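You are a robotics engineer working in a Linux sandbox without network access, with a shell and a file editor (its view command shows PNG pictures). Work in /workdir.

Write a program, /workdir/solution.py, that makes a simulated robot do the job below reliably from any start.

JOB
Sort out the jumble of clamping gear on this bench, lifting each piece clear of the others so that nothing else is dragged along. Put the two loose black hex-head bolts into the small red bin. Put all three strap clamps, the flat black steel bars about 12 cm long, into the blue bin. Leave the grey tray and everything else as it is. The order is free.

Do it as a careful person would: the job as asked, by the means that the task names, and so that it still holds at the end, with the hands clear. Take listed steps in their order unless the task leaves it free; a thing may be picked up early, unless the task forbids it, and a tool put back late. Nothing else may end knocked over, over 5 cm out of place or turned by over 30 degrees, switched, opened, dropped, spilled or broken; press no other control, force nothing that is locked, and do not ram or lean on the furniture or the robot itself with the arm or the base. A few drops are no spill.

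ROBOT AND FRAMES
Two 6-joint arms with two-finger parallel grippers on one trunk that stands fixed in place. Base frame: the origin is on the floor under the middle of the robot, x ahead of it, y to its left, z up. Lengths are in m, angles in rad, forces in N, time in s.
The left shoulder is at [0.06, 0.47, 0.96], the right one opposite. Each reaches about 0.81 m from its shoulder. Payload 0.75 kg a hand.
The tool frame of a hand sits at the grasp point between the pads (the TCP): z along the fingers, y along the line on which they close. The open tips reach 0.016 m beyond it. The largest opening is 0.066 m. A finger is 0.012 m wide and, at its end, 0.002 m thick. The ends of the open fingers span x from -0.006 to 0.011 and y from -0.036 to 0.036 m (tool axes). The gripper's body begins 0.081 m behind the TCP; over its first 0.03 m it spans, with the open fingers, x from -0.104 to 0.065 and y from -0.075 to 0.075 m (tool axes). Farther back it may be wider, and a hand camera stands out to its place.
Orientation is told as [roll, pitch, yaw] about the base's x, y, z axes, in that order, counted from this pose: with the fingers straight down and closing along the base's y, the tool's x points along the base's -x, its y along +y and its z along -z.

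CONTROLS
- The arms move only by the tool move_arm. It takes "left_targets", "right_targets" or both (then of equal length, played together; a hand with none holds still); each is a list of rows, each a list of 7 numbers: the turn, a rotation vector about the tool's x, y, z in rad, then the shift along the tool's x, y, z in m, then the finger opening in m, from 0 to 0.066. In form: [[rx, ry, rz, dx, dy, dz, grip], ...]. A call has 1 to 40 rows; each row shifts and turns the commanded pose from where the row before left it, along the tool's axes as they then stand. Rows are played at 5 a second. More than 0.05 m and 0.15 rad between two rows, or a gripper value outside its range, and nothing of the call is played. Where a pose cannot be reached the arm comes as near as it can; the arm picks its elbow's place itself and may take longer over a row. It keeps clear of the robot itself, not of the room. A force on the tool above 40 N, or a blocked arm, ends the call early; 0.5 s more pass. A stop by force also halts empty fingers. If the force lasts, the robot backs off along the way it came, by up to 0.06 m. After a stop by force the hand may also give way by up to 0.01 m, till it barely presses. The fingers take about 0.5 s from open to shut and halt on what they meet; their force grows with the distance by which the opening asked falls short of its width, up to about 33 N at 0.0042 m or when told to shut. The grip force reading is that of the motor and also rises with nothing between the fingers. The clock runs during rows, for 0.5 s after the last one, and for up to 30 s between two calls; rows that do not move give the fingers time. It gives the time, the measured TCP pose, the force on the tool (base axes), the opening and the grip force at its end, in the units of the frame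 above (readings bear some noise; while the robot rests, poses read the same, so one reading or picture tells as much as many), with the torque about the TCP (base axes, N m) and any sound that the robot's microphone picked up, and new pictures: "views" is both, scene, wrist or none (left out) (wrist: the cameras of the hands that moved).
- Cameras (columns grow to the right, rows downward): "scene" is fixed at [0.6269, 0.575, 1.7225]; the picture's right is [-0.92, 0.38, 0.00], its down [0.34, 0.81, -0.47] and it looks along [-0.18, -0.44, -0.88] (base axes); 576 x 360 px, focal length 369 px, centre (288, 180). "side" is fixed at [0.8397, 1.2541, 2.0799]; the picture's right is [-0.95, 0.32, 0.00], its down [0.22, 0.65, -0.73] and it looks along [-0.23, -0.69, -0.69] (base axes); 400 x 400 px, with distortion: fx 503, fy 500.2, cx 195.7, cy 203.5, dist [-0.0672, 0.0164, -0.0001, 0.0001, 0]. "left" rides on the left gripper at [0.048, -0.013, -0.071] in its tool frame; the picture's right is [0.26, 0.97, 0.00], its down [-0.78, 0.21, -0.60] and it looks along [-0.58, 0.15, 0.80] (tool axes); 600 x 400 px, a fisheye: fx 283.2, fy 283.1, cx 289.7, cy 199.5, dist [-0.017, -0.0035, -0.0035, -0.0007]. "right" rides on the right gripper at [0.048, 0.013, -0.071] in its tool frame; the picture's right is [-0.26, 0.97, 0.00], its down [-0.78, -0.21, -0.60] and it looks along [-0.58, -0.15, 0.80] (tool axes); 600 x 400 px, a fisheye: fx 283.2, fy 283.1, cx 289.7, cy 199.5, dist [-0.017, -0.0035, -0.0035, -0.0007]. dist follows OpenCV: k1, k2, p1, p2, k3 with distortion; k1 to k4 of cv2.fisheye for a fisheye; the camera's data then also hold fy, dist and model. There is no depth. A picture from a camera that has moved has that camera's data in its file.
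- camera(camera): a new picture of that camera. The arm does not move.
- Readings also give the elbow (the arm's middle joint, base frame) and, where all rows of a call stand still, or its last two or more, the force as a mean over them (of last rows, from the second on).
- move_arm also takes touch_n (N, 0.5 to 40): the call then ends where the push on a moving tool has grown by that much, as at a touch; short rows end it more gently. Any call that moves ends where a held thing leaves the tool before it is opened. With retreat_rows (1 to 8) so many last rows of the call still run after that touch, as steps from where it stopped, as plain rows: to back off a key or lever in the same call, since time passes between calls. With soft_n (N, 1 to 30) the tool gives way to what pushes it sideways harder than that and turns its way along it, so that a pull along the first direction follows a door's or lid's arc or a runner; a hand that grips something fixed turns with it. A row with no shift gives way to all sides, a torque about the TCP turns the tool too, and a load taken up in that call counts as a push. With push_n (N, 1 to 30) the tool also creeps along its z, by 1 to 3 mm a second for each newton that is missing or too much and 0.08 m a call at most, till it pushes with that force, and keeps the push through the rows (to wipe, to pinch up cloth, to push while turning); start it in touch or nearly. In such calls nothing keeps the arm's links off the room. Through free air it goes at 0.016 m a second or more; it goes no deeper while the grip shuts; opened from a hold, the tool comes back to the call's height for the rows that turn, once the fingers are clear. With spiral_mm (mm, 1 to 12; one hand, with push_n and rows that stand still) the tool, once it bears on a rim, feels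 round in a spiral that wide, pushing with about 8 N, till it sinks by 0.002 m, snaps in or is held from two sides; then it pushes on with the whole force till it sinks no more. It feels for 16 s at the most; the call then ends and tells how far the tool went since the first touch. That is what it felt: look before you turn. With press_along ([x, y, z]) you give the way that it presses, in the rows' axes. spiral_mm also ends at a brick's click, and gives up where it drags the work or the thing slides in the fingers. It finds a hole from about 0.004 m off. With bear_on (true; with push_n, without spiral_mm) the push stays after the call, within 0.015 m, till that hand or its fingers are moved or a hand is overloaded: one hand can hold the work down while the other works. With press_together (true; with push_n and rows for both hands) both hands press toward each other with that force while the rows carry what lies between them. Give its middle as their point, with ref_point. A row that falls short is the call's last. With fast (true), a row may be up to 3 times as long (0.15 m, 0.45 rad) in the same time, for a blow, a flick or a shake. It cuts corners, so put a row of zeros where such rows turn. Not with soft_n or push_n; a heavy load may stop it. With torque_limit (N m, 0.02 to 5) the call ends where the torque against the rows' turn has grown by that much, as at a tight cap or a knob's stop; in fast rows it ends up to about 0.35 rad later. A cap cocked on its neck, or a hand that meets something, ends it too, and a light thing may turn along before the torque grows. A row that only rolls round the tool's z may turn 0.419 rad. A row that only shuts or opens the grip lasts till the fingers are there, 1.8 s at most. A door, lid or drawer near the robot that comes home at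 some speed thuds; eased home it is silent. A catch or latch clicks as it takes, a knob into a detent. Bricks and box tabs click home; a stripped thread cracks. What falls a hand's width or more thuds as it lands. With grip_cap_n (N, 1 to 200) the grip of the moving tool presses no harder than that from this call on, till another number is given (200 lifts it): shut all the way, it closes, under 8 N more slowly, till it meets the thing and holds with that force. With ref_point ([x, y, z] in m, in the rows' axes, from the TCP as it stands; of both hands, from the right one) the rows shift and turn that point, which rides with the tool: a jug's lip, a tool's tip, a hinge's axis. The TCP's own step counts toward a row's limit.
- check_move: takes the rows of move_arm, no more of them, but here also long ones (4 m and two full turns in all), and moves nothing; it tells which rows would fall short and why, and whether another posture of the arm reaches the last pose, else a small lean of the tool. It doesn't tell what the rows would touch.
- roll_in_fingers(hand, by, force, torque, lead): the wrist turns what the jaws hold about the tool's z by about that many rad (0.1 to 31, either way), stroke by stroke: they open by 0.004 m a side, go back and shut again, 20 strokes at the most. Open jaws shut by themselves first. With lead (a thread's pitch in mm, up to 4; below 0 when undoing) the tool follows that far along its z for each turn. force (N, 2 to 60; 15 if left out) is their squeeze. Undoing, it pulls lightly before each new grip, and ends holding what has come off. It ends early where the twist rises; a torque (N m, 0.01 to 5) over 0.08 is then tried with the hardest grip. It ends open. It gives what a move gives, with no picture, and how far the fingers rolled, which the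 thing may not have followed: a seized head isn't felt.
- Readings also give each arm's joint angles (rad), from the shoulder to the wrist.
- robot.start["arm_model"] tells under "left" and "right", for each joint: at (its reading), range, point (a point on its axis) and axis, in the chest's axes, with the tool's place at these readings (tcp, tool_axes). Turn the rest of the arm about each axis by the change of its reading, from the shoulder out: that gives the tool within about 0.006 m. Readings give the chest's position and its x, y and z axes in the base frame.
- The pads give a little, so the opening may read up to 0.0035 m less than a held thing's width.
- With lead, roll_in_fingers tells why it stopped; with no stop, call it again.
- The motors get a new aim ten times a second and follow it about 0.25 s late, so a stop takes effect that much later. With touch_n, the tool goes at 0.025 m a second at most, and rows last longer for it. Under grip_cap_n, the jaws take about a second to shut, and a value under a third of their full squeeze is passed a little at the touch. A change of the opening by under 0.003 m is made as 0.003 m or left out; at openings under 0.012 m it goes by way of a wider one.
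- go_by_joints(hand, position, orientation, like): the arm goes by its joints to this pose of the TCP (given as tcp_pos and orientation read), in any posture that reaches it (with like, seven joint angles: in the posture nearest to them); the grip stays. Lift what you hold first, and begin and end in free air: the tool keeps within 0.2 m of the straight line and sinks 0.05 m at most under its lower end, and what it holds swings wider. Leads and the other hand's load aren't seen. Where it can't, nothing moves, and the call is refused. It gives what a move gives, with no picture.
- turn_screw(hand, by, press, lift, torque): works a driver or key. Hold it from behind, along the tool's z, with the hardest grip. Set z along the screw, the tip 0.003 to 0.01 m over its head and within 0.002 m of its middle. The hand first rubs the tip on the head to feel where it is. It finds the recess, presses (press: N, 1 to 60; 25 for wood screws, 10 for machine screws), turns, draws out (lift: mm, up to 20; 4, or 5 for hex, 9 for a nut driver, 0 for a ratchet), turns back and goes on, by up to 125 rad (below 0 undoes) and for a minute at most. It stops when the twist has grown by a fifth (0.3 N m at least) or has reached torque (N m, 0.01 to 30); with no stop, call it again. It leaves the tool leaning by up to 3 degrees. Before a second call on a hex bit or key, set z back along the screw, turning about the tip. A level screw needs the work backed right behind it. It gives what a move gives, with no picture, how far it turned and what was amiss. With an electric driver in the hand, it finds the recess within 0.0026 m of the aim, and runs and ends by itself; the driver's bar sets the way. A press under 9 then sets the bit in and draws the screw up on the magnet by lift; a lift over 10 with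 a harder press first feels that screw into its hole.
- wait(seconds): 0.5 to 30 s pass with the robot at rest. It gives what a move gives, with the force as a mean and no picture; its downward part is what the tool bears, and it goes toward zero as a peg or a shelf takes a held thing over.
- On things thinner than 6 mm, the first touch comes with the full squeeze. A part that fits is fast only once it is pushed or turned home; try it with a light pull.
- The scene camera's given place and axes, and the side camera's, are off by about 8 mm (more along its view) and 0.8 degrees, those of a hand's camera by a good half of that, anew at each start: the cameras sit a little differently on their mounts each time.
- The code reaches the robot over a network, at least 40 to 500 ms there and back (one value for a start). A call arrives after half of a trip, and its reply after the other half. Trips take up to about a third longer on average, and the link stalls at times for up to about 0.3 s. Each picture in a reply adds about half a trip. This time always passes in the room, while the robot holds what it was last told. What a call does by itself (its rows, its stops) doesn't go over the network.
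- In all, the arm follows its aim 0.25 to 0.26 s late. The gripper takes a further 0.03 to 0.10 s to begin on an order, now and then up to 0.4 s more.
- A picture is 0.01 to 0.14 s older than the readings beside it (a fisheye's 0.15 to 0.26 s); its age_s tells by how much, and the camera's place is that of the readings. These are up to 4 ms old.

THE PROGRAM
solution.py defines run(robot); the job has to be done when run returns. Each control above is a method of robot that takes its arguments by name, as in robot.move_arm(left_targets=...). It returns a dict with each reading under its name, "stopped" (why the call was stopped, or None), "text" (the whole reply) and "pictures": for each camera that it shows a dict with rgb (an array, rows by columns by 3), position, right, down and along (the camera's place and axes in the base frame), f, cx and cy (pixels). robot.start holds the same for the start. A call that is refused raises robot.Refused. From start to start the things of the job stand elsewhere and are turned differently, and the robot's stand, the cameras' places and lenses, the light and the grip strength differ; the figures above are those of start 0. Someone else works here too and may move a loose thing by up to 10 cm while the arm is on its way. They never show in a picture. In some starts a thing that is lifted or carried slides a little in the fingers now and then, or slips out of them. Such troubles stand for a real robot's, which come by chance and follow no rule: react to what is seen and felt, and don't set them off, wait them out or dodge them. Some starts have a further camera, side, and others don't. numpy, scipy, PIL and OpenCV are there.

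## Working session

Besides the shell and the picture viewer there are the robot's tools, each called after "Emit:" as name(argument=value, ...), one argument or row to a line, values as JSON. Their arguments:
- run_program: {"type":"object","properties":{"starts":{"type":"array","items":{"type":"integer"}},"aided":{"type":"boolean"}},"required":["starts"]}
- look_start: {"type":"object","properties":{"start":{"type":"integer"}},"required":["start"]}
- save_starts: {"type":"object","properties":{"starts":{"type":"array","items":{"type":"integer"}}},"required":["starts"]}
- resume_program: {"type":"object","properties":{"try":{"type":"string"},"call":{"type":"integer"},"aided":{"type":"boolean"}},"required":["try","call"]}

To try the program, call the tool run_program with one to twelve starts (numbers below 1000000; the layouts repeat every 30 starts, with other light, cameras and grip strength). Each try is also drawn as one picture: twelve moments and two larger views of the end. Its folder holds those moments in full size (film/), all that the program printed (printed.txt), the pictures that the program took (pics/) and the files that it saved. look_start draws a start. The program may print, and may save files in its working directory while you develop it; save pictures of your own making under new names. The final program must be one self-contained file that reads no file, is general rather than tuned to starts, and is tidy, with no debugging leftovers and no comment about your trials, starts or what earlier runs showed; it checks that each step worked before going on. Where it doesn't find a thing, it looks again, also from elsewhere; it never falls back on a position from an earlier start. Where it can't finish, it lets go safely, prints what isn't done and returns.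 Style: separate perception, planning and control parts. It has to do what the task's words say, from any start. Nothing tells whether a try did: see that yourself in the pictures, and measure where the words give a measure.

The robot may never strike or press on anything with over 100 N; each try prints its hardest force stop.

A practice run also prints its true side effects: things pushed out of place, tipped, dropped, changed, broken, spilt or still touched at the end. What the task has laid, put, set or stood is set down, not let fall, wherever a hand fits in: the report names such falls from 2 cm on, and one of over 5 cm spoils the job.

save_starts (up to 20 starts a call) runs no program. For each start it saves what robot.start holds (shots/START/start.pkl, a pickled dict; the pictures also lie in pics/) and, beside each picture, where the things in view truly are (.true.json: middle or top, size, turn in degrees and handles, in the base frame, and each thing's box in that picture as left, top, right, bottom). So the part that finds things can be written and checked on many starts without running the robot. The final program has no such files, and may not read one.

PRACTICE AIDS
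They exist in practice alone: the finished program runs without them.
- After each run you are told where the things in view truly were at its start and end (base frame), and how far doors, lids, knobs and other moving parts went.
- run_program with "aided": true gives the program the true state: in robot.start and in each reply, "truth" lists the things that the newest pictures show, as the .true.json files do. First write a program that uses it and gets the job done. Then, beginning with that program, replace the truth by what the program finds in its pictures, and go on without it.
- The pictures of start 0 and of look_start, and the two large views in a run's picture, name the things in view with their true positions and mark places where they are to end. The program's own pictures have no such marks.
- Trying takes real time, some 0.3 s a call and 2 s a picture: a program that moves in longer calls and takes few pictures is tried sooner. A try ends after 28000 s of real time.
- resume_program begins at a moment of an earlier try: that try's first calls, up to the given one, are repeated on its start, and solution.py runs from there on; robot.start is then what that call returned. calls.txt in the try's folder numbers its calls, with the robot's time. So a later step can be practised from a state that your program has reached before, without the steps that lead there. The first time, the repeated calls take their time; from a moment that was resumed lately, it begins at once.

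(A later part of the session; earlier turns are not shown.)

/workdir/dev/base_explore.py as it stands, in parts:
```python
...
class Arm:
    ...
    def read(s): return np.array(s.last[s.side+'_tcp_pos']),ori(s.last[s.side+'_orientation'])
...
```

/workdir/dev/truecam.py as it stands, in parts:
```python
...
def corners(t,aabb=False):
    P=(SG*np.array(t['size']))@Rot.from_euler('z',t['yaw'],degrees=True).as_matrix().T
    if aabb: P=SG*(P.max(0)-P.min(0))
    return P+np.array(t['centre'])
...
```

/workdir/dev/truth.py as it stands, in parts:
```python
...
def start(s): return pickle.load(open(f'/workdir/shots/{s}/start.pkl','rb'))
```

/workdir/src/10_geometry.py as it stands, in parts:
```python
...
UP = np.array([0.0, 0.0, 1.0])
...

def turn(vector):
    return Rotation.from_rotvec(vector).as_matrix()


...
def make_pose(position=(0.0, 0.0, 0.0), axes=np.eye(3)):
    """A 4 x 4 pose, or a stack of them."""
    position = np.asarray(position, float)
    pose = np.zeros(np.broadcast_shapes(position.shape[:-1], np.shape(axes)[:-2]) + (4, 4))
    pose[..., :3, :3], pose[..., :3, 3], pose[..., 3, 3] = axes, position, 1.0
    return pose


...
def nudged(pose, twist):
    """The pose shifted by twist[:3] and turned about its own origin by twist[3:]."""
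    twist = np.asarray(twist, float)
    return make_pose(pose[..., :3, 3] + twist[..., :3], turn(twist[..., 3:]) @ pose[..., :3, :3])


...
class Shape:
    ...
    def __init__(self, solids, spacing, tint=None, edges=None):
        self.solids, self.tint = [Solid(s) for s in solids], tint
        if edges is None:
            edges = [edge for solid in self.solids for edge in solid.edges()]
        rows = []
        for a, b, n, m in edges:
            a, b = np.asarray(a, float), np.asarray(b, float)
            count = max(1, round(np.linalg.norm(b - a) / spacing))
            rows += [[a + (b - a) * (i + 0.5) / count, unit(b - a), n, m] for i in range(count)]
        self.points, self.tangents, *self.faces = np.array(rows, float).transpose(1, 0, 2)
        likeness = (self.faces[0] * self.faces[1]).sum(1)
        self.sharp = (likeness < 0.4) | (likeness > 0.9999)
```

Emit:
run_program(
  starts=[8,18,38,48],
)

```text
start 8: the program ran to its end; ended at 65 s after 28 calls; force stops 4, the hardest at 40 N; side effects: tap1 holder was pushed out of place; tap1 housing was changed; picture: runs/007_start8/film.png
truly, at the start (base frame, m): long hex bolt middle [0.475, -0.135, 0.791], turned -120.0 degrees; reject bin middle [0.46, -0.416, 0.806], turned 176.0 degrees; long hex bolt middle [0.538, -0.13, 0.791], turned -70.0 degrees; strap clamp middle [0.524, 0.047, 0.799], turned 180.0 degrees; parts bin middle [0.707, 0.224, 0.812], turned 80.0 degrees; strap clamp middle [0.475, -0.026, 0.799], turned -90.0 degrees; strap clamp middle [0.538, -0.026, 0.799], turned -90.0 degrees; first bench front tapping arm lower bar middle [0.393, -0.05, 1.335], turned to -0.0 degrees (shut 9.0, open -56.0); report tray middle [0.505, -0.06, 0.793],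 turned -90.0 degrees; empty tap holder middle [0.09, 0.098, 1.273], turned 180.0 degrees; first bench front tapping arm gas spring rod middle [0.554, -0.066, 1.283], turned to -0.0 degrees (shut -80.0, open 80.0); first bench front tapping arm elbow middle [0.609, -0.155, 1.24], turned to -0.0 degrees (shut -64.0, open 236.0); empty tap holder middle [0.495, 0.34, 0.813], turned 180.0 degrees; first bench front tapping arm chuck middle [0.09, 0.098, 1.31], turned to -0.0 degrees (shut 0.0, open 360.0); first bench front tapping arm gas spring middle [0.463, -0.021, 1.385], slid to -0.0 (shut -0.12, open 0.12); first bench front tapping arm upper bar middle [0.396, -0.051, 1.431], turned to -0.0 degrees (shut -61.0, open 14.0)
truly, at the end (base frame, m): long hex bolt middle [0.475, -0.135, 0.791], turned -120.0 degrees; reject bin middle [0.46, -0.416, 0.806], turned 176.0 degrees; long hex bolt middle [0.538, -0.13, 0.791], turned -70.0 degrees; strap clamp middle [0.524, 0.047, 0.799], turned 180.0 degrees; parts bin middle [0.707, 0.224, 0.812], turned 80.0 degrees; strap clamp middle [0.475, -0.026, 0.799], turned -90.0 degrees; strap clamp middle [0.538, -0.026, 0.799], turned -90.0 degrees; report tray middle [0.505, -0.06, 0.793], turned -90.0 degrees; shop rag middle [0.717, -0.051, 0.787], its own corners [[0.765, -0.018, 0.777], [0.685, -0.061, 0.777], [0.62, -0.09, 0.777], [0.792, -0.1, 0.777]], 49% lying open; first bench front tapping arm housing middle [0.807, 0.073, 1.095], turned to 11.6 degrees (shut -110.0, open 110.0); empty tap holder middle [0.495, 0.34, 0.813], turned 180.0 degrees; setting block middle [0.725, -0.39, 0.802], turned -132.0 degrees; first bench left drawer middle [0.55, 0.166, 0.602], slid to 0.0 (shut 0.0, open 0.38); first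 bench front tapping arm gas spring rod middle [0.64, -0.125, 1.283], turned to -0.0 degrees (shut -80.0, open 80.0); first bench right drawer middle [0.55, -0.266, 0.602], slid to 0.0 (shut 0.0, open 0.38); shop rag middle [0.717, -0.259, 0.789], its own corners [[0.756, -0.19, 0.787], [0.67, -0.243, 0.777], [0.745, -0.331, 0.777], [0.661, -0.248, 0.777]], 40% lying open
truly, parts that move: first bench front tapping arm lower bar turns from 9 (shut) to -56 (open) degrees: -0 at the start, -0 to -0 on the way, -0 at the end; first bench front tapping arm gas spring rod turns from -80 (shut) to 80 (open) degrees: -0 at the start, -0 to -0 on the way, -0 at the end; first bench front tapping arm elbow turns from -64 (shut) to 236 (open) degrees: -0 at the start, -0 to -0 on the way, -0 at the end; first bench front tapping arm chuck turns from 0 (shut) to 360 (open) degrees: -0 at the start, -0 to -0 on the way, -0 at the end; first bench front tapping arm gas spring slides from -120 (shut) to 120 (open) mm: -0 at the start, -0 to -0 on the way, -0 at the end; first bench front tapping arm upper bar turns from -61 (shut) to 14 (open) degrees: -0 at the start, -0 to -0 on the way, -0 at the end; first bench left drawer slides from 0 (shut) to 380 (open) mm: 0 at the start, 0 to 0 on the way, 0 at the end; first bench front tapping arm housing turns from -110 (shut) to 110 (open) degrees: 0 at the start, 0 to 11.6 on the way, 11.6 at the end

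start 18: the program ran to its end; ended at 59 s after 28 calls; force stops 5, the hardest at 40 N; side effects: tap1 holder was pushed out of place; tap1 housing was changed; picture: runs/007_start18/film.png
truly, at the start (base frame, m): long hex bolt middle [0.475, -0.135, 0.791], turned -120.0 degrees; reject bin middle [0.506, -0.372, 0.806], turned 137.0 degrees; long hex bolt middle [0.538, -0.13, 0.791], turned -70.0 degrees; strap clamp middle [0.524, 0.047, 0.799], turned 180.0 degrees; parts bin middle [0.704, 0.229, 0.812], turned 138.0 degrees; strap clamp middle [0.475, -0.026, 0.799], turned -90.0 degrees; strap clamp middle [0.538, -0.026, 0.799], turned -90.0 degrees; empty tap holder middle [0.09, 0.099, 1.273], turned -180.0 degrees; first bench front tapping arm chuck middle [0.09, 0.099, 1.31], turned to -0.0 degrees (shut 0.0, open 360.0); first bench front tapping arm lower bar middle [0.393, -0.05, 1.335], turned to -0.0 degrees (shut 9.0, open -56.0); report tray middle [0.505, -0.06, 0.793], turned -90.0 degrees; first bench front tapping arm gas spring rod middle [0.554, -0.066, 1.283], turned to -0.0 degrees (shut -80.0, open 80.0); first bench front tapping arm elbow middle [0.609, -0.155, 1.24], turned to -0.0 degrees (shut -64.0, open 236.0); first bench front tapping arm gas spring middle [0.463, -0.021, 1.385], slid to -0.0 (shut -0.12, open 0.12); first bench front tapping arm upper bar middle [0.397, -0.051, 1.431], turned to -0.0 degrees (shut -61.0, open 14.0); empty tap holder middle [0.495, 0.34, 0.813], turned 180.0 degrees
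truly, at the end (base frame, m): long hex bolt middle [0.475, -0.135, 0.791], turned -120.0 degrees; reject bin middle [0.506, -0.372, 0.806], turned 137.0 degrees; long hex bolt middle [0.538, -0.13, 0.791], turned -70.0 degrees; strap clamp middle [0.524, 0.047, 0.799], turned 180.0 degrees; parts bin middle [0.704, 0.229, 0.812], turned 138.0 degrees; strap clamp middle [0.475, -0.026, 0.799], turned -90.0 degrees; strap clamp middle [0.538, -0.026, 0.799], turned -90.0 degrees; report tray middle [0.505, -0.06, 0.793], turned -90.0 degrees; shop rag middle [0.717, -0.051, 0.787], its own corners [[0.765, -0.018, 0.777], [0.685, -0.061, 0.777], [0.62, -0.09, 0.777], [0.792, -0.1, 0.777]], 49% lying open; first bench front tapping arm housing middle [0.831, 0.066, 1.095], turned to 17.0 degrees (shut -110.0, open 110.0); setting block middle [0.725, -0.39, 0.802], turned -132.0 degrees; empty tap holder middle [0.495, 0.34, 0.813], turned 180.0 degrees; first bench front tapping arm gas spring rod middle [0.683, -0.147, 1.283], turned to -0.0 degrees (shut -80.0, open 80.0); first bench right drawer middle [0.55, -0.266, 0.602], slid to 0.0 (shut 0.0, open 0.38); shop rag middle [0.717, -0.259, 0.789], its own corners [[0.756, -0.19, 0.787], [0.67, -0.242, 0.777], [0.745, -0.33, 0.777], [0.661, -0.247, 0.777]], 40% lying open; first bench front tapping arm power switch middle [0.865, 0.218, 1.19], turned to 0.0 degrees (shut 0.0, open 90.0)
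truly, parts that move: first bench front tapping arm chuck turns from 0 (shut) to 360 (open) degrees: -0 at the start, -0 to -0 on the way, -0 at the end; first bench front tapping arm lower bar turns from 9 (shut) to -56 (open) degrees: -0 at the start, -0 to -0 on the way, -0 at the end; first bench front tapping arm gas spring rod turns from -80 (shut) to 80 (open) degrees: -0 at the start, -0 to -0 on the way, -0 at the end; first bench front tapping arm elbow turns from -64 (shut) to 236 (open) degrees: -0 at the start, -0.1 to -0 on the way, -0.1 at the end; first bench front tapping arm gas spring slides from -120 (shut) to 120 (open) mm: -0 at the start, -0 to -0 on the way, -0 at the end; first bench front tapping arm upper bar turns from -61 (shut) to 14 (open) degrees: -0 at the start, -0 to -0 on the way, -0 at the end; first bench left drawer slides from 0 (shut) to 380 (open) mm: 0 at the start, 0 to 0 on the way, 0 at the end; first bench front tapping arm housing turns from -110 (shut) to 110 (open) degrees: 0 at the start, 0 to 17 on the way, 17 at the end

start 38: the program ran to its end; ended at 60 s after 28 calls; force stops 4, the hardest at 40 N; side effects: tap1 holder was pushed out of place; tap1 housing was changed; picture: runs/007_start38/film.png
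truly, at the start (base frame, m): long hex bolt middle [0.475, -0.135, 0.791], turned -120.0 degrees; reject bin middle [0.46, -0.416, 0.806], turned 176.0 degrees; long hex bolt middle [0.538, -0.13, 0.791], turned -70.0 degrees; strap clamp middle [0.524, 0.047, 0.799], turned 180.0 degrees; parts bin middle [0.707, 0.224, 0.812], turned 80.0 degrees; strap clamp middle [0.475, -0.026, 0.799], turned -90.0 degrees; strap clamp middle [0.538, -0.026, 0.799], turned -90.0 degrees; first bench front tapping arm lower bar middle [0.393, -0.05, 1.335], turned to -0.0 degrees (shut 9.0, open -56.0); empty tap holder middle [0.09, 0.099, 1.273], turned -180.0 degrees; empty tap holder middle [0.495, 0.34, 0.813], turned 180.0 degrees; first bench front tapping arm chuck middle [0.09, 0.099, 1.31], turned to -0.0 degrees (shut 0.0, open 360.0); first bench front tapping arm gas spring rod middle [0.554, -0.066, 1.283], turned to -0.0 degrees (shut -80.0, open 80.0); report tray middle [0.505, -0.06, 0.793], turned -90.0 degrees; first bench front tapping arm gas spring middle [0.463, -0.021, 1.385], slid to -0.0 (shut -0.12, open 0.12); first bench front tapping arm upper bar middle [0.397, -0.051, 1.431], turned to -0.0 degrees (shut -61.0, open 14.0); first bench front tapping arm elbow middle [0.609, -0.155, 1.24], turned to -0.0 degrees (shut -64.0, open 236.0)
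truly, at the end (base frame, m): long hex bolt middle [0.475, -0.135, 0.791], turned -120.0 degrees; reject bin middle [0.46, -0.416, 0.806], turned 176.0 degrees; long hex bolt middle [0.538, -0.13, 0.791], turned -70.0 degrees; strap clamp middle [0.524, 0.047, 0.799], turned 180.0 degrees; parts bin middle [0.707, 0.224, 0.812], turned 80.0 degrees; strap clamp middle [0.475, -0.026, 0.799], turned -90.0 degrees; strap clamp middle [0.538, -0.026, 0.799], turned -90.0 degrees; report tray middle [0.505, -0.06, 0.793], turned -90.0 degrees; shop rag middle [0.717, -0.051, 0.787], its own corners [[0.765, -0.018, 0.777], [0.685, -0.061, 0.777], [0.62, -0.09, 0.777], [0.792, -0.1, 0.777]], 49% lying open; first bench front tapping arm housing middle [0.828, 0.067, 1.095], turned to 16.2 degrees (shut -110.0, open 110.0); setting block middle [0.725, -0.39, 0.802], turned -132.0 degrees; empty tap holder middle [0.495, 0.34, 0.813], turned 180.0 degrees; first bench front tapping arm gas spring rod middle [0.677, -0.144, 1.283], turned to -0.0 degrees (shut -80.0, open 80.0); first bench right drawer middle [0.55, -0.266, 0.602], slid to 0.0 (shut 0.0, open 0.38); shop rag middle [0.717, -0.259, 0.789], its own corners [[0.756, -0.19, 0.787], [0.67, -0.242, 0.777], [0.745, -0.33, 0.777], [0.661, -0.247, 0.777]], 40% lying open; first bench left drawer middle [0.55, 0.166, 0.602], slid to 0.0 (shut 0.0, open 0.38)
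truly, parts that move: first bench front tapping arm lower bar turns from 9 (shut) to -56 (open) degrees: -0 at the start, -0 to -0 on the way, -0 at the end; first bench front tapping arm chuck turns from 0 (shut) to 360 (open) degrees: -0 at the start, -0 to -0 on the way, -0 at the end; first bench front tapping arm gas spring rod turns from -80 (shut) to 80 (open) degrees: -0 at the start, -0 to -0 on the way, -0 at the end; first bench front tapping arm gas spring slides from -120 (shut) to 120 (open) mm: -0 at the start, -0 to -0 on the way, -0 at the end; first bench front tapping arm upper bar turns from -61 (shut) to 14 (open) degrees: -0 at the start, -0 to -0 on the way, -0 at the end; first bench front tapping arm elbow turns from -64 (shut) to 236 (open) degrees: -0 at the start, -0 to -0 on the way, -0 at the end; first bench left drawer slides from 0 (shut) to 380 (open) mm: 0 at the start, 0 to 0 on the way, 0 at the end; first bench front tapping arm housing turns from -110 (shut) to 110 (open) degrees: 0 at the start, 0 to 16.2 on the way, 16.2 at the end

start 48: the program ran to its end; ended at 59 s after 28 calls; force stops 5, the hardest at 42 N; side effects: tap1 holder was pushed out of place; tap1 housing was changed; picture: runs/007_start48/film.png
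truly, at the start (base frame, m): long hex bolt middle [0.475, -0.135, 0.791], turned -120.0 degrees; reject bin middle [0.506, -0.372, 0.806], turned 137.0 degrees; long hex bolt middle [0.538, -0.13, 0.791], turned -70.0 degrees; strap clamp middle [0.524, 0.047, 0.799], turned 180.0 degrees; parts bin middle [0.704, 0.229, 0.812], turned 138.0 degrees; strap clamp middle [0.475, -0.026, 0.799], turned -90.0 degrees; strap clamp middle [0.538, -0.026, 0.799], turned -90.0 degrees; empty tap holder middle [0.09, 0.099, 1.273], turned -180.0 degrees; first bench front tapping arm chuck middle [0.09, 0.099, 1.31], turned to -0.0 degrees (shut 0.0, open 360.0); report tray middle [0.505, -0.06, 0.793], turned -90.0 degrees; first bench front tapping arm lower bar middle [0.393, -0.05, 1.335], turned to -0.0 degrees (shut 9.0, open -56.0); first bench front tapping arm gas spring rod middle [0.554, -0.066, 1.283], turned to -0.0 degrees (shut -80.0, open 80.0); first bench front tapping arm elbow middle [0.609, -0.155, 1.24], turned to -0.0 degrees (shut -64.0, open 236.0); first bench front tapping arm gas spring middle [0.463, -0.021, 1.385], slid to -0.0 (shut -0.12, open 0.12); first bench front tapping arm upper bar middle [0.397, -0.051, 1.431], turned to -0.0 degrees (shut -61.0, open 14.0); empty tap holder middle [0.495, 0.34, 0.813], turned 180.0 degrees
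truly, at the end (base frame, m): long hex bolt middle [0.475, -0.135, 0.791], turned -120.0 degrees; reject bin middle [0.506, -0.372, 0.806], turned 137.0 degrees; long hex bolt middle [0.538, -0.13, 0.791], turned -70.0 degrees; strap clamp middle [0.524, 0.047, 0.799], turned 180.0 degrees; parts bin middle [0.704, 0.229, 0.812], turned 138.0 degrees; strap clamp middle [0.475, -0.026, 0.799], turned -90.0 degrees; strap clamp middle [0.538, -0.026, 0.799], turned -90.0 degrees; report tray middle [0.505, -0.06, 0.793], turned -90.0 degrees; shop rag middle [0.717, -0.051, 0.787], its own corners [[0.765, -0.018, 0.777], [0.685, -0.061, 0.777], [0.62, -0.09, 0.777], [0.792, -0.1, 0.777]], 49% lying open; first bench front tapping arm housing middle [0.829, 0.067, 1.095], turned to 16.5 degrees (shut -110.0, open 110.0); setting block middle [0.725, -0.39, 0.802], turned -132.0 degrees; empty tap holder middle [0.495, 0.34, 0.813], turned 180.0 degrees; first bench front tapping arm gas spring rod middle [0.68, -0.145, 1.283], turned to -0.0 degrees (shut -80.0, open 80.0); first bench right drawer middle [0.55, -0.266, 0.602], slid to 0.0 (shut 0.0, open 0.38); shop rag middle [0.717, -0.259, 0.789], its own corners [[0.756, -0.19, 0.787], [0.67, -0.242, 0.777], [0.745, -0.33, 0.777], [0.661, -0.247, 0.777]], 40% lying open; first bench front tapping arm power switch middle [0.864, 0.218, 1.19], turned to -0.0 degrees (shut 0.0, open 90.0)
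truly, parts that move: first bench front tapping arm chuck turns from 0 (shut) to 360 (open) degrees: -0 at the start, -0 to -0 on the way, -0 at the end; first bench front tapping arm lower bar turns from 9 (shut) to -56 (open) degrees: -0 at the start, -0 to -0 on the way, -0 at the end; first bench front tapping arm gas spring rod turns from -80 (shut) to 80 (open) degrees: -0 at the start, -0 to -0 on the way, -0 at the end; first bench front tapping arm elbow turns from -64 (shut) to 236 (open) degrees: -0 at the start, -0.3 to -0 on the way, -0.3 at the end; first bench front tapping arm gas spring slides from -120 (shut) to 120 (open) mm: -0 at the start, -0 to -0 on the way, -0 at the end; first bench front tapping arm upper bar turns from -61 (shut) to 14 (open) degrees: -0 at the start, -0 to -0 on the way, -0 at the end; first bench left drawer slides from 0 (shut) to 380 (open) mm: 0 at the start, 0 to 0 on the way, 0 at the end; first bench front tapping arm housing turns from -110 (shut) to 110 (open) degrees: 0 at the start, 0 to 16.5 on the way, 16.5 at the end
```

```bash
cd /workdir && ls runs; cat runs/*_start8/out.txt; for s in 18 38 48; do echo; sed -n '2,3p;5p;8p;10,11p;16,17p;19p;22p;24,25p' runs/*_start$s/out.txt; done
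```

```text
003_start0
004_start0
005_start0
006_start0
007_start18
007_start38
007_start48
007_start8
@ l [-278  863] 12 moved [-258  850] e [ -2  20 -13  -8  12   2] q [ 320 1787] F [15. -9. -0.]  
@ l [100 100] 4 moved [ 65 101] e [ -5 -15 -12 -12  13   8] q [ 385 1888] F [ 3. -3.  7.]  
@ l [-100 -100] 4 moved [-71 -70] e [ 10  13  19 -14 -13  14] q [ 313 1819] F [ -2.   1. -10.]  
@ l [ 600 -700] 14 moved [ 574 -709] e [  3 -13   9  -9  13   4] q [ 887 1109] F [-16.  14.   2.]  
@ l [-100 -100] 10 moved [-56 -96] e [ 2 30 14  3 -8 -5] q [ 830 1014] F [ -1.   2. -10.]  
@ l [ 200 -100] 8 moved [152 -93] e [ -2 -18  20  -3  -1  -2] q [982 920] F [-19.  16.   2.]  
@ l [ 100 -300] 8 moved [ 104 -307] e [  1 -14  13   0  -3  -4] q [1086  613] F [-24.  23.  -3.]  
@ l [-100 -100] 10 moved [ -50 -114] e [ 1 36 -2 -5  0  6] q [1036  498] F [ 25. -22.   3.]  
@ l [ 200 -200] 8 moved [ 161 -205] e [ 3 -3 -6 -4 12 -1] q [1197  294] F [-25.  24.  -3.]  
@ l [ 50 100] 4 moved [62 58] e [  2   9 -49 -10  32   7] q [1259  351] F [ 7. -6.  6.]  
@ l [-100 -100] 10 moved [-64 -54] e [ 2 44 -3  1  3 -2] q [1194  297] F [ 3. -1. -9.]  
@ l [   0 -150] 4 moved [   2 -161] e [  0  47 -13   5  12  -6] q [1197  137] F [-2.  2. -9.]  
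@ l [-150  450] 8 moved [-73 181] e [   1  124 -282    2  196   -3] q [1124  318] F [-22.  20.  -7.] stopped in row 5 ( 
@ l [-824 1482] 15 moved [-60 146] e [ -682   764 -1337    -4    88     1] q [1064  463] F [-26.  21.  -5.] stopped in row 3 ( 
@ r [  6 563] 12 moved [  1 552] e [  4  -5 -11  10   0   4] q [ 295 1789] F [-0.  2.  5.]  
@ r [100 100] 4 moved [97 99] e [  5  -8 -11  11   9  -3] q [ 392 1889] F [2. 2. 6.]  
@ r [-100 -100] 4 moved [-66 -81] e [ -3  25   7  13 -10  -6] q [ 325 1807] F [ 1.  0. -8.]  
@ r [ 600 -700] 14 moved [ 567 -707] e [-2 -8  1  4 14  1] q [ 892 1101] F [-12. -11.   4.]  
@ r [-100 -100] 10 moved [ -51 -103] e [-3 41 -2  5  6 -1] q [841 998] F [ 0. -0. -9.]  
@ r [ 200 -100] 8 moved [ 158 -100] e [ 3 -1 -3  5 14 -2] q [999 897] F [-16. -13.   2.]  
@ r [ 100 -300] 8 moved [ 109 -312] e [-12   8 -14   2  14  -1] q [1108  586] F [-22. -24.  -4.]  
@ r [-100 -100] 10 moved [-26 -92] e [11 82 -6 12  2 -9] q [1082  494] F [-16. -13.  -5.] stopped in row 10  
@ r [ 118 -194] 8 moved [ 108 -178] e [-31  -9  16  -6  10  -5] q [1191  316] F [16. 13.  3.] stopped in row 8 ( 
@ r [59 84] 4 moved [54 39] e [  7  -5 -45  -3  32   2] q [1245  355] F [3. 3. 5.]  
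@ r [-100 -100] 10 moved [-65 -59] e [-5 30 -4  2  6  3] q [1180  296] F [ 2.  0. -8.]  
@ r [   0 -150] 4 moved [  13 -173] e [ -7  43 -28 -17  36 -18] q [1193  122] F [-16. -17. -18.]  
@ r [-150  450] 8 moved [-163  465] e [ -3  30 -13  -1  13  -5] q [1030  587] F [25. 22.  2.]  
@ r [-700 1200] 15 moved [-713 1203] e [ -7  18  -9  27 -10 -23] q [ 318 1791] F [14.  1. -5.]  

@ l [100 100] 4 moved [66 99] e [ -4 -11  -8 -15   6  14] q [ 389 1892] F [ 4. -1.  8.]  
@ l [-100 -100] 4 moved [-62 -88] e [  6  27   4 -14  -3  12] q [ 327 1804] F [ -0.   2. -11.]  
@ l [-100 -100] 10 moved [ -51 -103] e [ 0 43 -3 -2  6 -3] q [843 997] F [ -2.   2. -10.]  
@ l [-100 -100] 10 moved [-53 -96] e [ -1  51 -11  -9  13   6] q [1051  489] F [ -3.   2. -10.]  
@ l [ 50 100] 4 moved [52 89] e [ -2   8 -30  -8  18   4] q [1258  370] F [ 9. -8.  4.]  
@ l [-100 -100] 10 moved [ -40 -115] e [  3  68 -46  -7  25  -1] q [1218  254] F [ 9. -7. -7.]  
@ r [100 100] 4 moved [ 71 103] e [  2 -10  -8  13   7  -8] q [ 390 1892] F [2. 2. 7.]  
@ r [-100 -100] 4 moved [-68 -86] e [-3 22  5  8 -9 -6] q [ 322 1805] F [-1. -1. -9.]  
@ r [  93 -344] 10 moved [  50 -316] e [  0 -43  28 -11  -4   9] q [ 757 1028] F [-14. -14.  -2.]  
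@ r [-100 -100] 10 moved [-18 -80] e [ 21  55  43 -11  -5 -27] q [1055  543] F [  5.  12. -23.]  
@ r [ 187 -114] 4 moved [ 167 -116] e [  2 -20  -2   4  16  -7] q [1230  398] F [-23. -19.  -1.]  
@ r [-100 -100] 10 moved [-19 -87] e [-16  61  11  -4   9 -12] q [1211  311] F [  9.   3. -17.]  

@ l [100 100] 4 moved [ 62 105] e [ -3 -16  -9 -12   5  10] q [ 384 1891] F [ 4. -2.  8.]  
@ l [-100 -100] 4 moved [-68 -79] e [  7  16  13 -13  -4  11] q [ 316 1813] F [ -1.   1. -11.]  
@ l [-100 -100] 10 moved [ -52 -107] e [ 1 35  6  1  4 -5] q [ 835 1006] F [ -1.   3. -11.]  
@ l [-100 -100] 10 moved [ -48 -108] e [  1  44   1 -11   4   6] q [1044  501] F [-4.  2. -9.]  
@ l [ 50 100] 4 moved [68 47] e [ -2  14 -49  -5  28   2] q [1264  351] F [ 7. -6.  6.]  
@ l [-100 -100] 10 moved [-74 -42] e [ 3 40  9 -6 -6  1] q [1190  309] F [-3.  2. -9.]  
@ r [100 100] 4 moved [68 95] e [  3 -14 -10  15  18  -9] q [ 386 1890] F [2. 2. 6.]  
@ r [-100 -100] 4 moved [-63 -84] e [-4 23  6 12  0 -5] q [ 323 1806] F [  1.  -0. -10.]  
@ r [-100 -100] 10 moved [-59 -96] e [-2 34  8 -2  1  5] q [ 834 1008] F [ 2. -1. -9.]  
@ r [-100 -100] 10 moved [  -2 -114] e [ 15  98  -6   8  17 -22] q [1098  494] F [ 10.  14. -17.]  
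@ r [144 -49] 4 moved [114 -27] e [  4 -30  21   6   2 -16] q [1220  421] F [-14. -10.   4.]  
@ r [-100 -100] 10 moved [-35 -84] e [-19  36  38  -8  -4 -20] q [1186  338] F [ -3. -10. -16.]  

@ l [100 100] 4 moved [65 95] e [ -3 -17  -7 -19  11  12] q [ 383 1893] F [ 3. -2.  7.]  
@ l [-100 -100] 4 moved [-60 -83] e [  5  23  10 -14  -4   6] q [ 323 1810] F [ -0.   1. -10.]  
@ l [-100 -100] 10 moved [ -49 -103] e [ 3 38  8 -1 -5 -5] q [ 838 1008] F [ -2.   2. -10.]  
@ l [-100 -100] 10 moved [ -47 -106] e [ 2 42  9 -8 -2  4] q [1042  509] F [ -3.   2. -10.]  
@ l [ 50 100] 4 moved [59 66] e [  0   1 -26  -6  18   4] q [1251  374] F [ 7. -6.  6.]  
@ l [-100 -100] 10 moved [-57 -67] e [ 2 43  7 -5 -4  2] q [1193  307] F [ -4.   5. -10.]  
@ r [100 100] 4 moved [69 97] e [ -1  -8 -10  16   6 -12] q [ 392 1890] F [2. 2. 6.]  
@ r [-100 -100] 4 moved [-68 -86] e [-5 24  4 12 -5 -8] q [ 324 1804] F [-0. -0. -9.]  
@ r [  91 -346] 10 moved [  51 -328] e [ -3 -40  18 -11   7  17] q [ 760 1018] F [-14. -14.  -2.]  
@ r [-100 -100] 10 moved [ -7 -90] e [ 16  68  32 -11  -2 -20] q [1068  532] F [ 15.  19. -20.]  
@ r [159 -72] 4 moved [122 -66] e [  2 -36   5  -7  15   0] q [1214  405] F [-24. -18.  -0.]  
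@ r [-100 -100] 10 moved [-21 -67] e [-11  43  38 -11 -19  -1] q [1193  338] F [ 23.  17. -14.]  
```

```bash
cd /workdir && for s in 18 38 48; do echo; sed -n '6,7p;9p;12,14p' runs/*_start$s/out.txt; done
```

```text
@ l [ 200 -100] 8 moved [148 -87] e [-4 -9 10 -4  7  0] q [991 910] F [-19.  16.   2.]  
@ l [ 100 -300] 8 moved [ 114 -325] e [  2   4 -16  -2  17  -1] q [1104  584] F [-26.  23.  -2.]  
@ l [ 200 -200] 8 moved [ 155 -208] e [  3   6 -19  -5  17   1] q [1206  281] F [-27.  25.  -5.]  
@ l [   0 -150] 4 moved [ -14 -175] e [  3  54 -70  -5  35  -3] q [1204   80] F [-5.  6. -4.]  
@ l [-150  450] 8 moved [-79 242] e [   3  125 -278   -7  186   -1] q [1125  322] F [-24.  22.  -6.] stopped in row 5 ( 
@ l [-825 1478] 15 moved [-41 115] e [ -695   784 -1363   -10    80     2] q [1084  437] F [-26.  20.  -3.] stopped in row 3 ( 

@ l [ 200 -100] 8 moved [153 -94] e [ -1 -12  12 -10   8  11] q [988 912] F [-20.  16.   2.]  
@ l [ 100 -300] 8 moved [ 104 -303] e [ 0 -8  9  2 -1 -7] q [1092  609] F [-26.  23.  -2.]  
@ l [ 200 -200] 8 moved [ 152 -197] e [ 1 -4  4 -3  8 -4] q [1196  304] F [-25.  24.  -3.]  
@ l [   0 -150] 4 moved [   6 -161] e [ 3 46 -2 -6 -2  2] q [1196  148] F [-1.  1. -8.]  
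@ l [-150  450] 8 moved [-62 140] e [   1  134 -311   -2  211   -1] q [1134  289] F [-25.  24.  -7.] stopped in row 5 ( 
@ l [-834 1511] 15 moved [-64 170] e [ -696   771 -1342    -3    75     0] q [1071  458] F [-27.  20.  -4.] stopped in row 3 ( 

@ l [ 200 -100] 8 moved [ 155 -103] e [-2 -7  5 -6 12  3] q [993 905] F [-19.  17.   2.]  
@ l [ 100 -300] 8 moved [  96 -290] e [  3 -10  14  -6  -6   1] q [1090  614] F [-24.  24.  -2.]  
@ l [ 200 -200] 8 moved [ 150 -200] e [ 2 -8  8 -6  8  1] q [1192  308] F [-25.  24.  -4.]  
@ l [   0 -150] 4 moved [  -5 -138] e [  2  39  20  -5 -11   1] q [1189  170] F [-1.  0. -8.]  
@ l [-150  450] 8 moved [-61 143] e [   2  128 -287   -7  197    2] q [1128  313] F [-22.  21.  -8.] stopped in row 5 ( 
@ l [-828 1487] 15 moved [-38 104] e [ -710   790 -1383    -9    85     1] q [1090  417] F [-27.  24.  -7.] stopped in row 3 ( 
```

```bash
cd /workdir && cat > src/60_arm.py <<'EOF'
# --------------------------------------------------------------------------------------
# Planning: what an arm reaches
# --------------------------------------------------------------------------------------

SWIVEL, UPPER, ELBOW = range(3)
STRETCHED = 0.8  # elbow bend under which the joints' friction reads as a large force


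def about(axis, angles):
    return turn(np.multiply.outer(angles, np.eye(3)[axis]))


class ArmModel:
    """Joints in order: swivel, upper arm, elbow, forearm roll, wrist bend, tool roll.

    Upper arm and elbow lower the tool as they grow. offset is the twist that leads from
    the tool's pose by the joints to its true pose.
    """

    def __init__(self, start, side):
        model = start["arm_model"][side]
        shoulder, elbow, wrist = np.array(model["point"])[[1, 3, 5]]
        self.shoulder, self.offset = shoulder + start["chest position"], np.zeros(6)
        self.upper, self.fore, self.hand = (
            np.linalg.norm(v) for v in (elbow - shoulder, wrist - elbow, model["tcp"] - wrist))
        ahead = np.cross(model["axis"][1], UP)
        crank = np.arctan2((elbow - shoulder) @ ahead, (elbow - shoulder) @ UP) - model["at"][1]
        self.limits = np.delete(np.array(model["range"]), 2, axis=0)
        self.limits[UPPER] += crank
        self.limits[ELBOW] = 0.2, self.limits[ELBOW, 1] - crank
        self.limits[4, 0] = 0.2  # a straight wrist would make both rolls swing

    def joints(self, poses):
        """The joint angles for tool poses, with the elbow up. Out of reach, it is straight."""
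        poses = nudged(poses, -self.offset)
        wrist = poses[..., :3, 3] - self.hand * poses[..., :3, 2] - self.shoulder
        cosine = ((wrist ** 2).sum(-1) - self.upper ** 2 - self.fore ** 2) / (2 * self.upper * self.fore)
        elbow = np.arccos(np.clip(cosine, -1, 1))
        upper = (np.arctan2(np.hypot(wrist[..., 0], wrist[..., 1]), wrist[..., 2])
                 - np.arctan2(self.fore * np.sin(elbow), self.upper + self.fore * np.cos(elbow)))
        return self.with_wrist(np.arctan2(wrist[..., 1], wrist[..., 0]), upper, elbow, poses[..., :3, :3])

    @staticmethod
    def with_wrist(swivel, upper, elbow, axes):
        r = about(1, -upper - elbow) @ about(2, -swivel) @ axes
        return np.stack([swivel, upper, elbow, np.arctan2(r[..., 1, 2], r[..., 0, 2]),
                         np.arccos(np.clip(r[..., 2, 2], -1, 1)),
                         np.arctan2(r[..., 2, 1], -r[..., 2, 0])], -1)

    @staticmethod
    def tool_axes(joints):
        swivel, upper, elbow, roll, bend, twist = np.moveaxis(joints, -1, 0)
        return (about(2, swivel) @ about(1, upper + elbow)
                @ about(2, roll) @ about(1, bend) @ about(2, twist))

    def tool_pose(self, joints):
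        swivel, upper, elbow = np.moveaxis(joints, -1, 0)[:3]
        links = self.upper * about(1, upper) + self.fore * about(1, upper + elbow)
        axes = self.tool_axes(joints)
        position = self.shoulder + (about(2, swivel) @ links + self.hand * axes)[..., 2]
        return nudged(make_pose(position, axes), self.offset)

    def leeway(self, joints):
        """The angle that is left to the nearest end of a joint's range."""
        return np.minimum(joints - self.limits[:, 0], self.limits[:, 1] - joints).min(-1)

    def strain(self, joints):
        """A cost for postures near the ends of the arm's reach; infinite beyond them."""
        leeway = self.leeway(joints)
        stretch = np.maximum(STRETCHED + 0.05 - joints[..., ELBOW], 0)
        return np.where(leeway > 0, np.maximum(1 - leeway / 0.2, 0) ** 2 + 3 * stretch ** 2, np.inf)

    def with_upper_arm(self, joints, least):
        """The same tool position with the upper arm's angle kept above least; the hand leans for it."""
        swivel, upper, elbow = np.moveaxis(joints, -1, 0)[:3]
        axes = about(2, -swivel) @ self.tool_axes(joints)
        hand = self.hand * (axes[..., 2, 2] + 1j * axes[..., 0, 2])  # the arm's plane as complex numbers
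        held = np.maximum(upper, least)
        span = (self.upper * (np.exp(1j * upper) - np.exp(1j * held))
                + self.fore * np.exp(1j * (upper + elbow)) + hand)
        cosine = (self.fore ** 2 + abs(span) ** 2 - abs(hand) ** 2) / (2 * self.fore * abs(span))
        slope = np.angle(span) % (2 * np.pi) - np.arccos(np.clip(cosine, -1, 1))
        lean = np.angle((span - self.fore * np.exp(1j * slope)) / hand)
        leaning = self.with_wrist(swivel, held, slope - held, about(2, swivel) @ about(1, lean) @ axes)
        return np.where((held > upper)[..., None], leaning, joints)

    def raised(self, joints, heights):
        """The tool lifted without a turn, by the elbow alone."""
        swivel, upper, elbow = np.moveaxis(joints, -1, 0)[:3]
        slope = np.arccos(np.clip(np.cos(upper + elbow) + heights / self.fore, -1, 1))
        return self.with_wrist(swivel, upper, slope - upper, self.tool_axes(joints))

    def stepped(self, path):
        """A path on which a stretched arm moves its upper arm and elbow in turn, rising first.

        Moved against each other there, their friction would add up to a stop on force.
        """
        steps = np.diff(path, axis=0)
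        opposed = ((steps[:, UPPER] * steps[:, ELBOW] < -1e-6)
                   & (np.minimum(path[1:, ELBOW], path[:-1, ELBOW]) < STRETCHED))
        parts, first = [path[:1]], 0
        while first < len(steps):
            last = first + 1
            while (opposed[first] and last < len(steps) and opposed[last]
                   and abs(path[last + 1, ELBOW] - path[first, ELBOW]) < 0.17):
                last += 1
            if opposed[first]:
                middle = (path[first] + path[last]) / 2
                top = np.minimum(path[first], path[last])
                parts.append([self.with_wrist(middle[SWIVEL], top[UPPER], top[ELBOW], self.tool_axes(middle))])
            parts.append(path[last:last + 1])
            first = last
        return np.concatenate(parts)
EOF
python3 - <<'EOF'
import re
p='/workdir/src/10_geometry.py'; s=open(p).read()
s=s.replace('''def turn(vector):
    return Rotation.from_rotvec(vector).as_matrix()
''','''def turn(vectors):
    vectors = np.asarray(vectors, float)
    return Rotation.from_rotvec(vectors.reshape(-1, 3)).as_matrix().reshape(vectors.shape + (3,))


def about(axis, angles):
    """Turns about the x, y or z axis, given by its number."""
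    return turn(np.multiply.outer(angles, np.eye(3)[axis]))
''')
s=s.replace('''        self.sharp = (likeness < 0.4) | (likeness > 0.9999)
''','''        self.sharp = (likeness < 0.4) | (likeness > 0.9999)
        self.corners = np.vstack([solid.corners for solid in self.solids] or [self.points])
        self.low, self.high = self.corners.min(0), self.corners.max(0)

    def distance(self, points, most):
        """How far points lie outside the shape, up to `most`."""
        near = ((points > self.low - most) & (points < self.high + most)).all(-1)
        distances = np.full(near.shape, most)
        for solid in self.solids:
            distances[near] = np.minimum(distances[near], solid.distance(points[near]))
        return distances
''')
open(p,'w').write(s)
p='/workdir/src/60_arm.py'; s=open(p).read()
s=s.replace('''def about(axis, angles):
    return turn(np.multiply.outer(angles, np.eye(3)[axis]))


''','')
open(p,'w').write(s)
EOF
python3 -c "
import pickle,scipy; d=pickle.load(open('/workdir/shots/0/start.pkl','rb')); print(d['arm_model']['left']['range'], scipy.__version__)"
```

```text
[[-3.05433, 3.05433], [-1.81514, 1.22173], [0.0, 0.0], [0.03491, 3.10669], [-3.05433, 3.05433], [-1.8326, 2.19911], [-3.05433, 3.05433]] 1.16.1
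```

```bash
cd /workdir && ls src && grep -n "def about\|def distance\|def stepped" src/*.py
```

```text
00_head.py
10_geometry.py
20_models.py
30_view.py
40_estimate.py
60_arm.py
src/10_geometry.py:18:def about(axis, angles):
src/10_geometry.py:77:    def distance(self, points):
src/10_geometry.py:123:    def distance(self, points, most):
src/60_arm.py:89:    def stepped(self, path):
```

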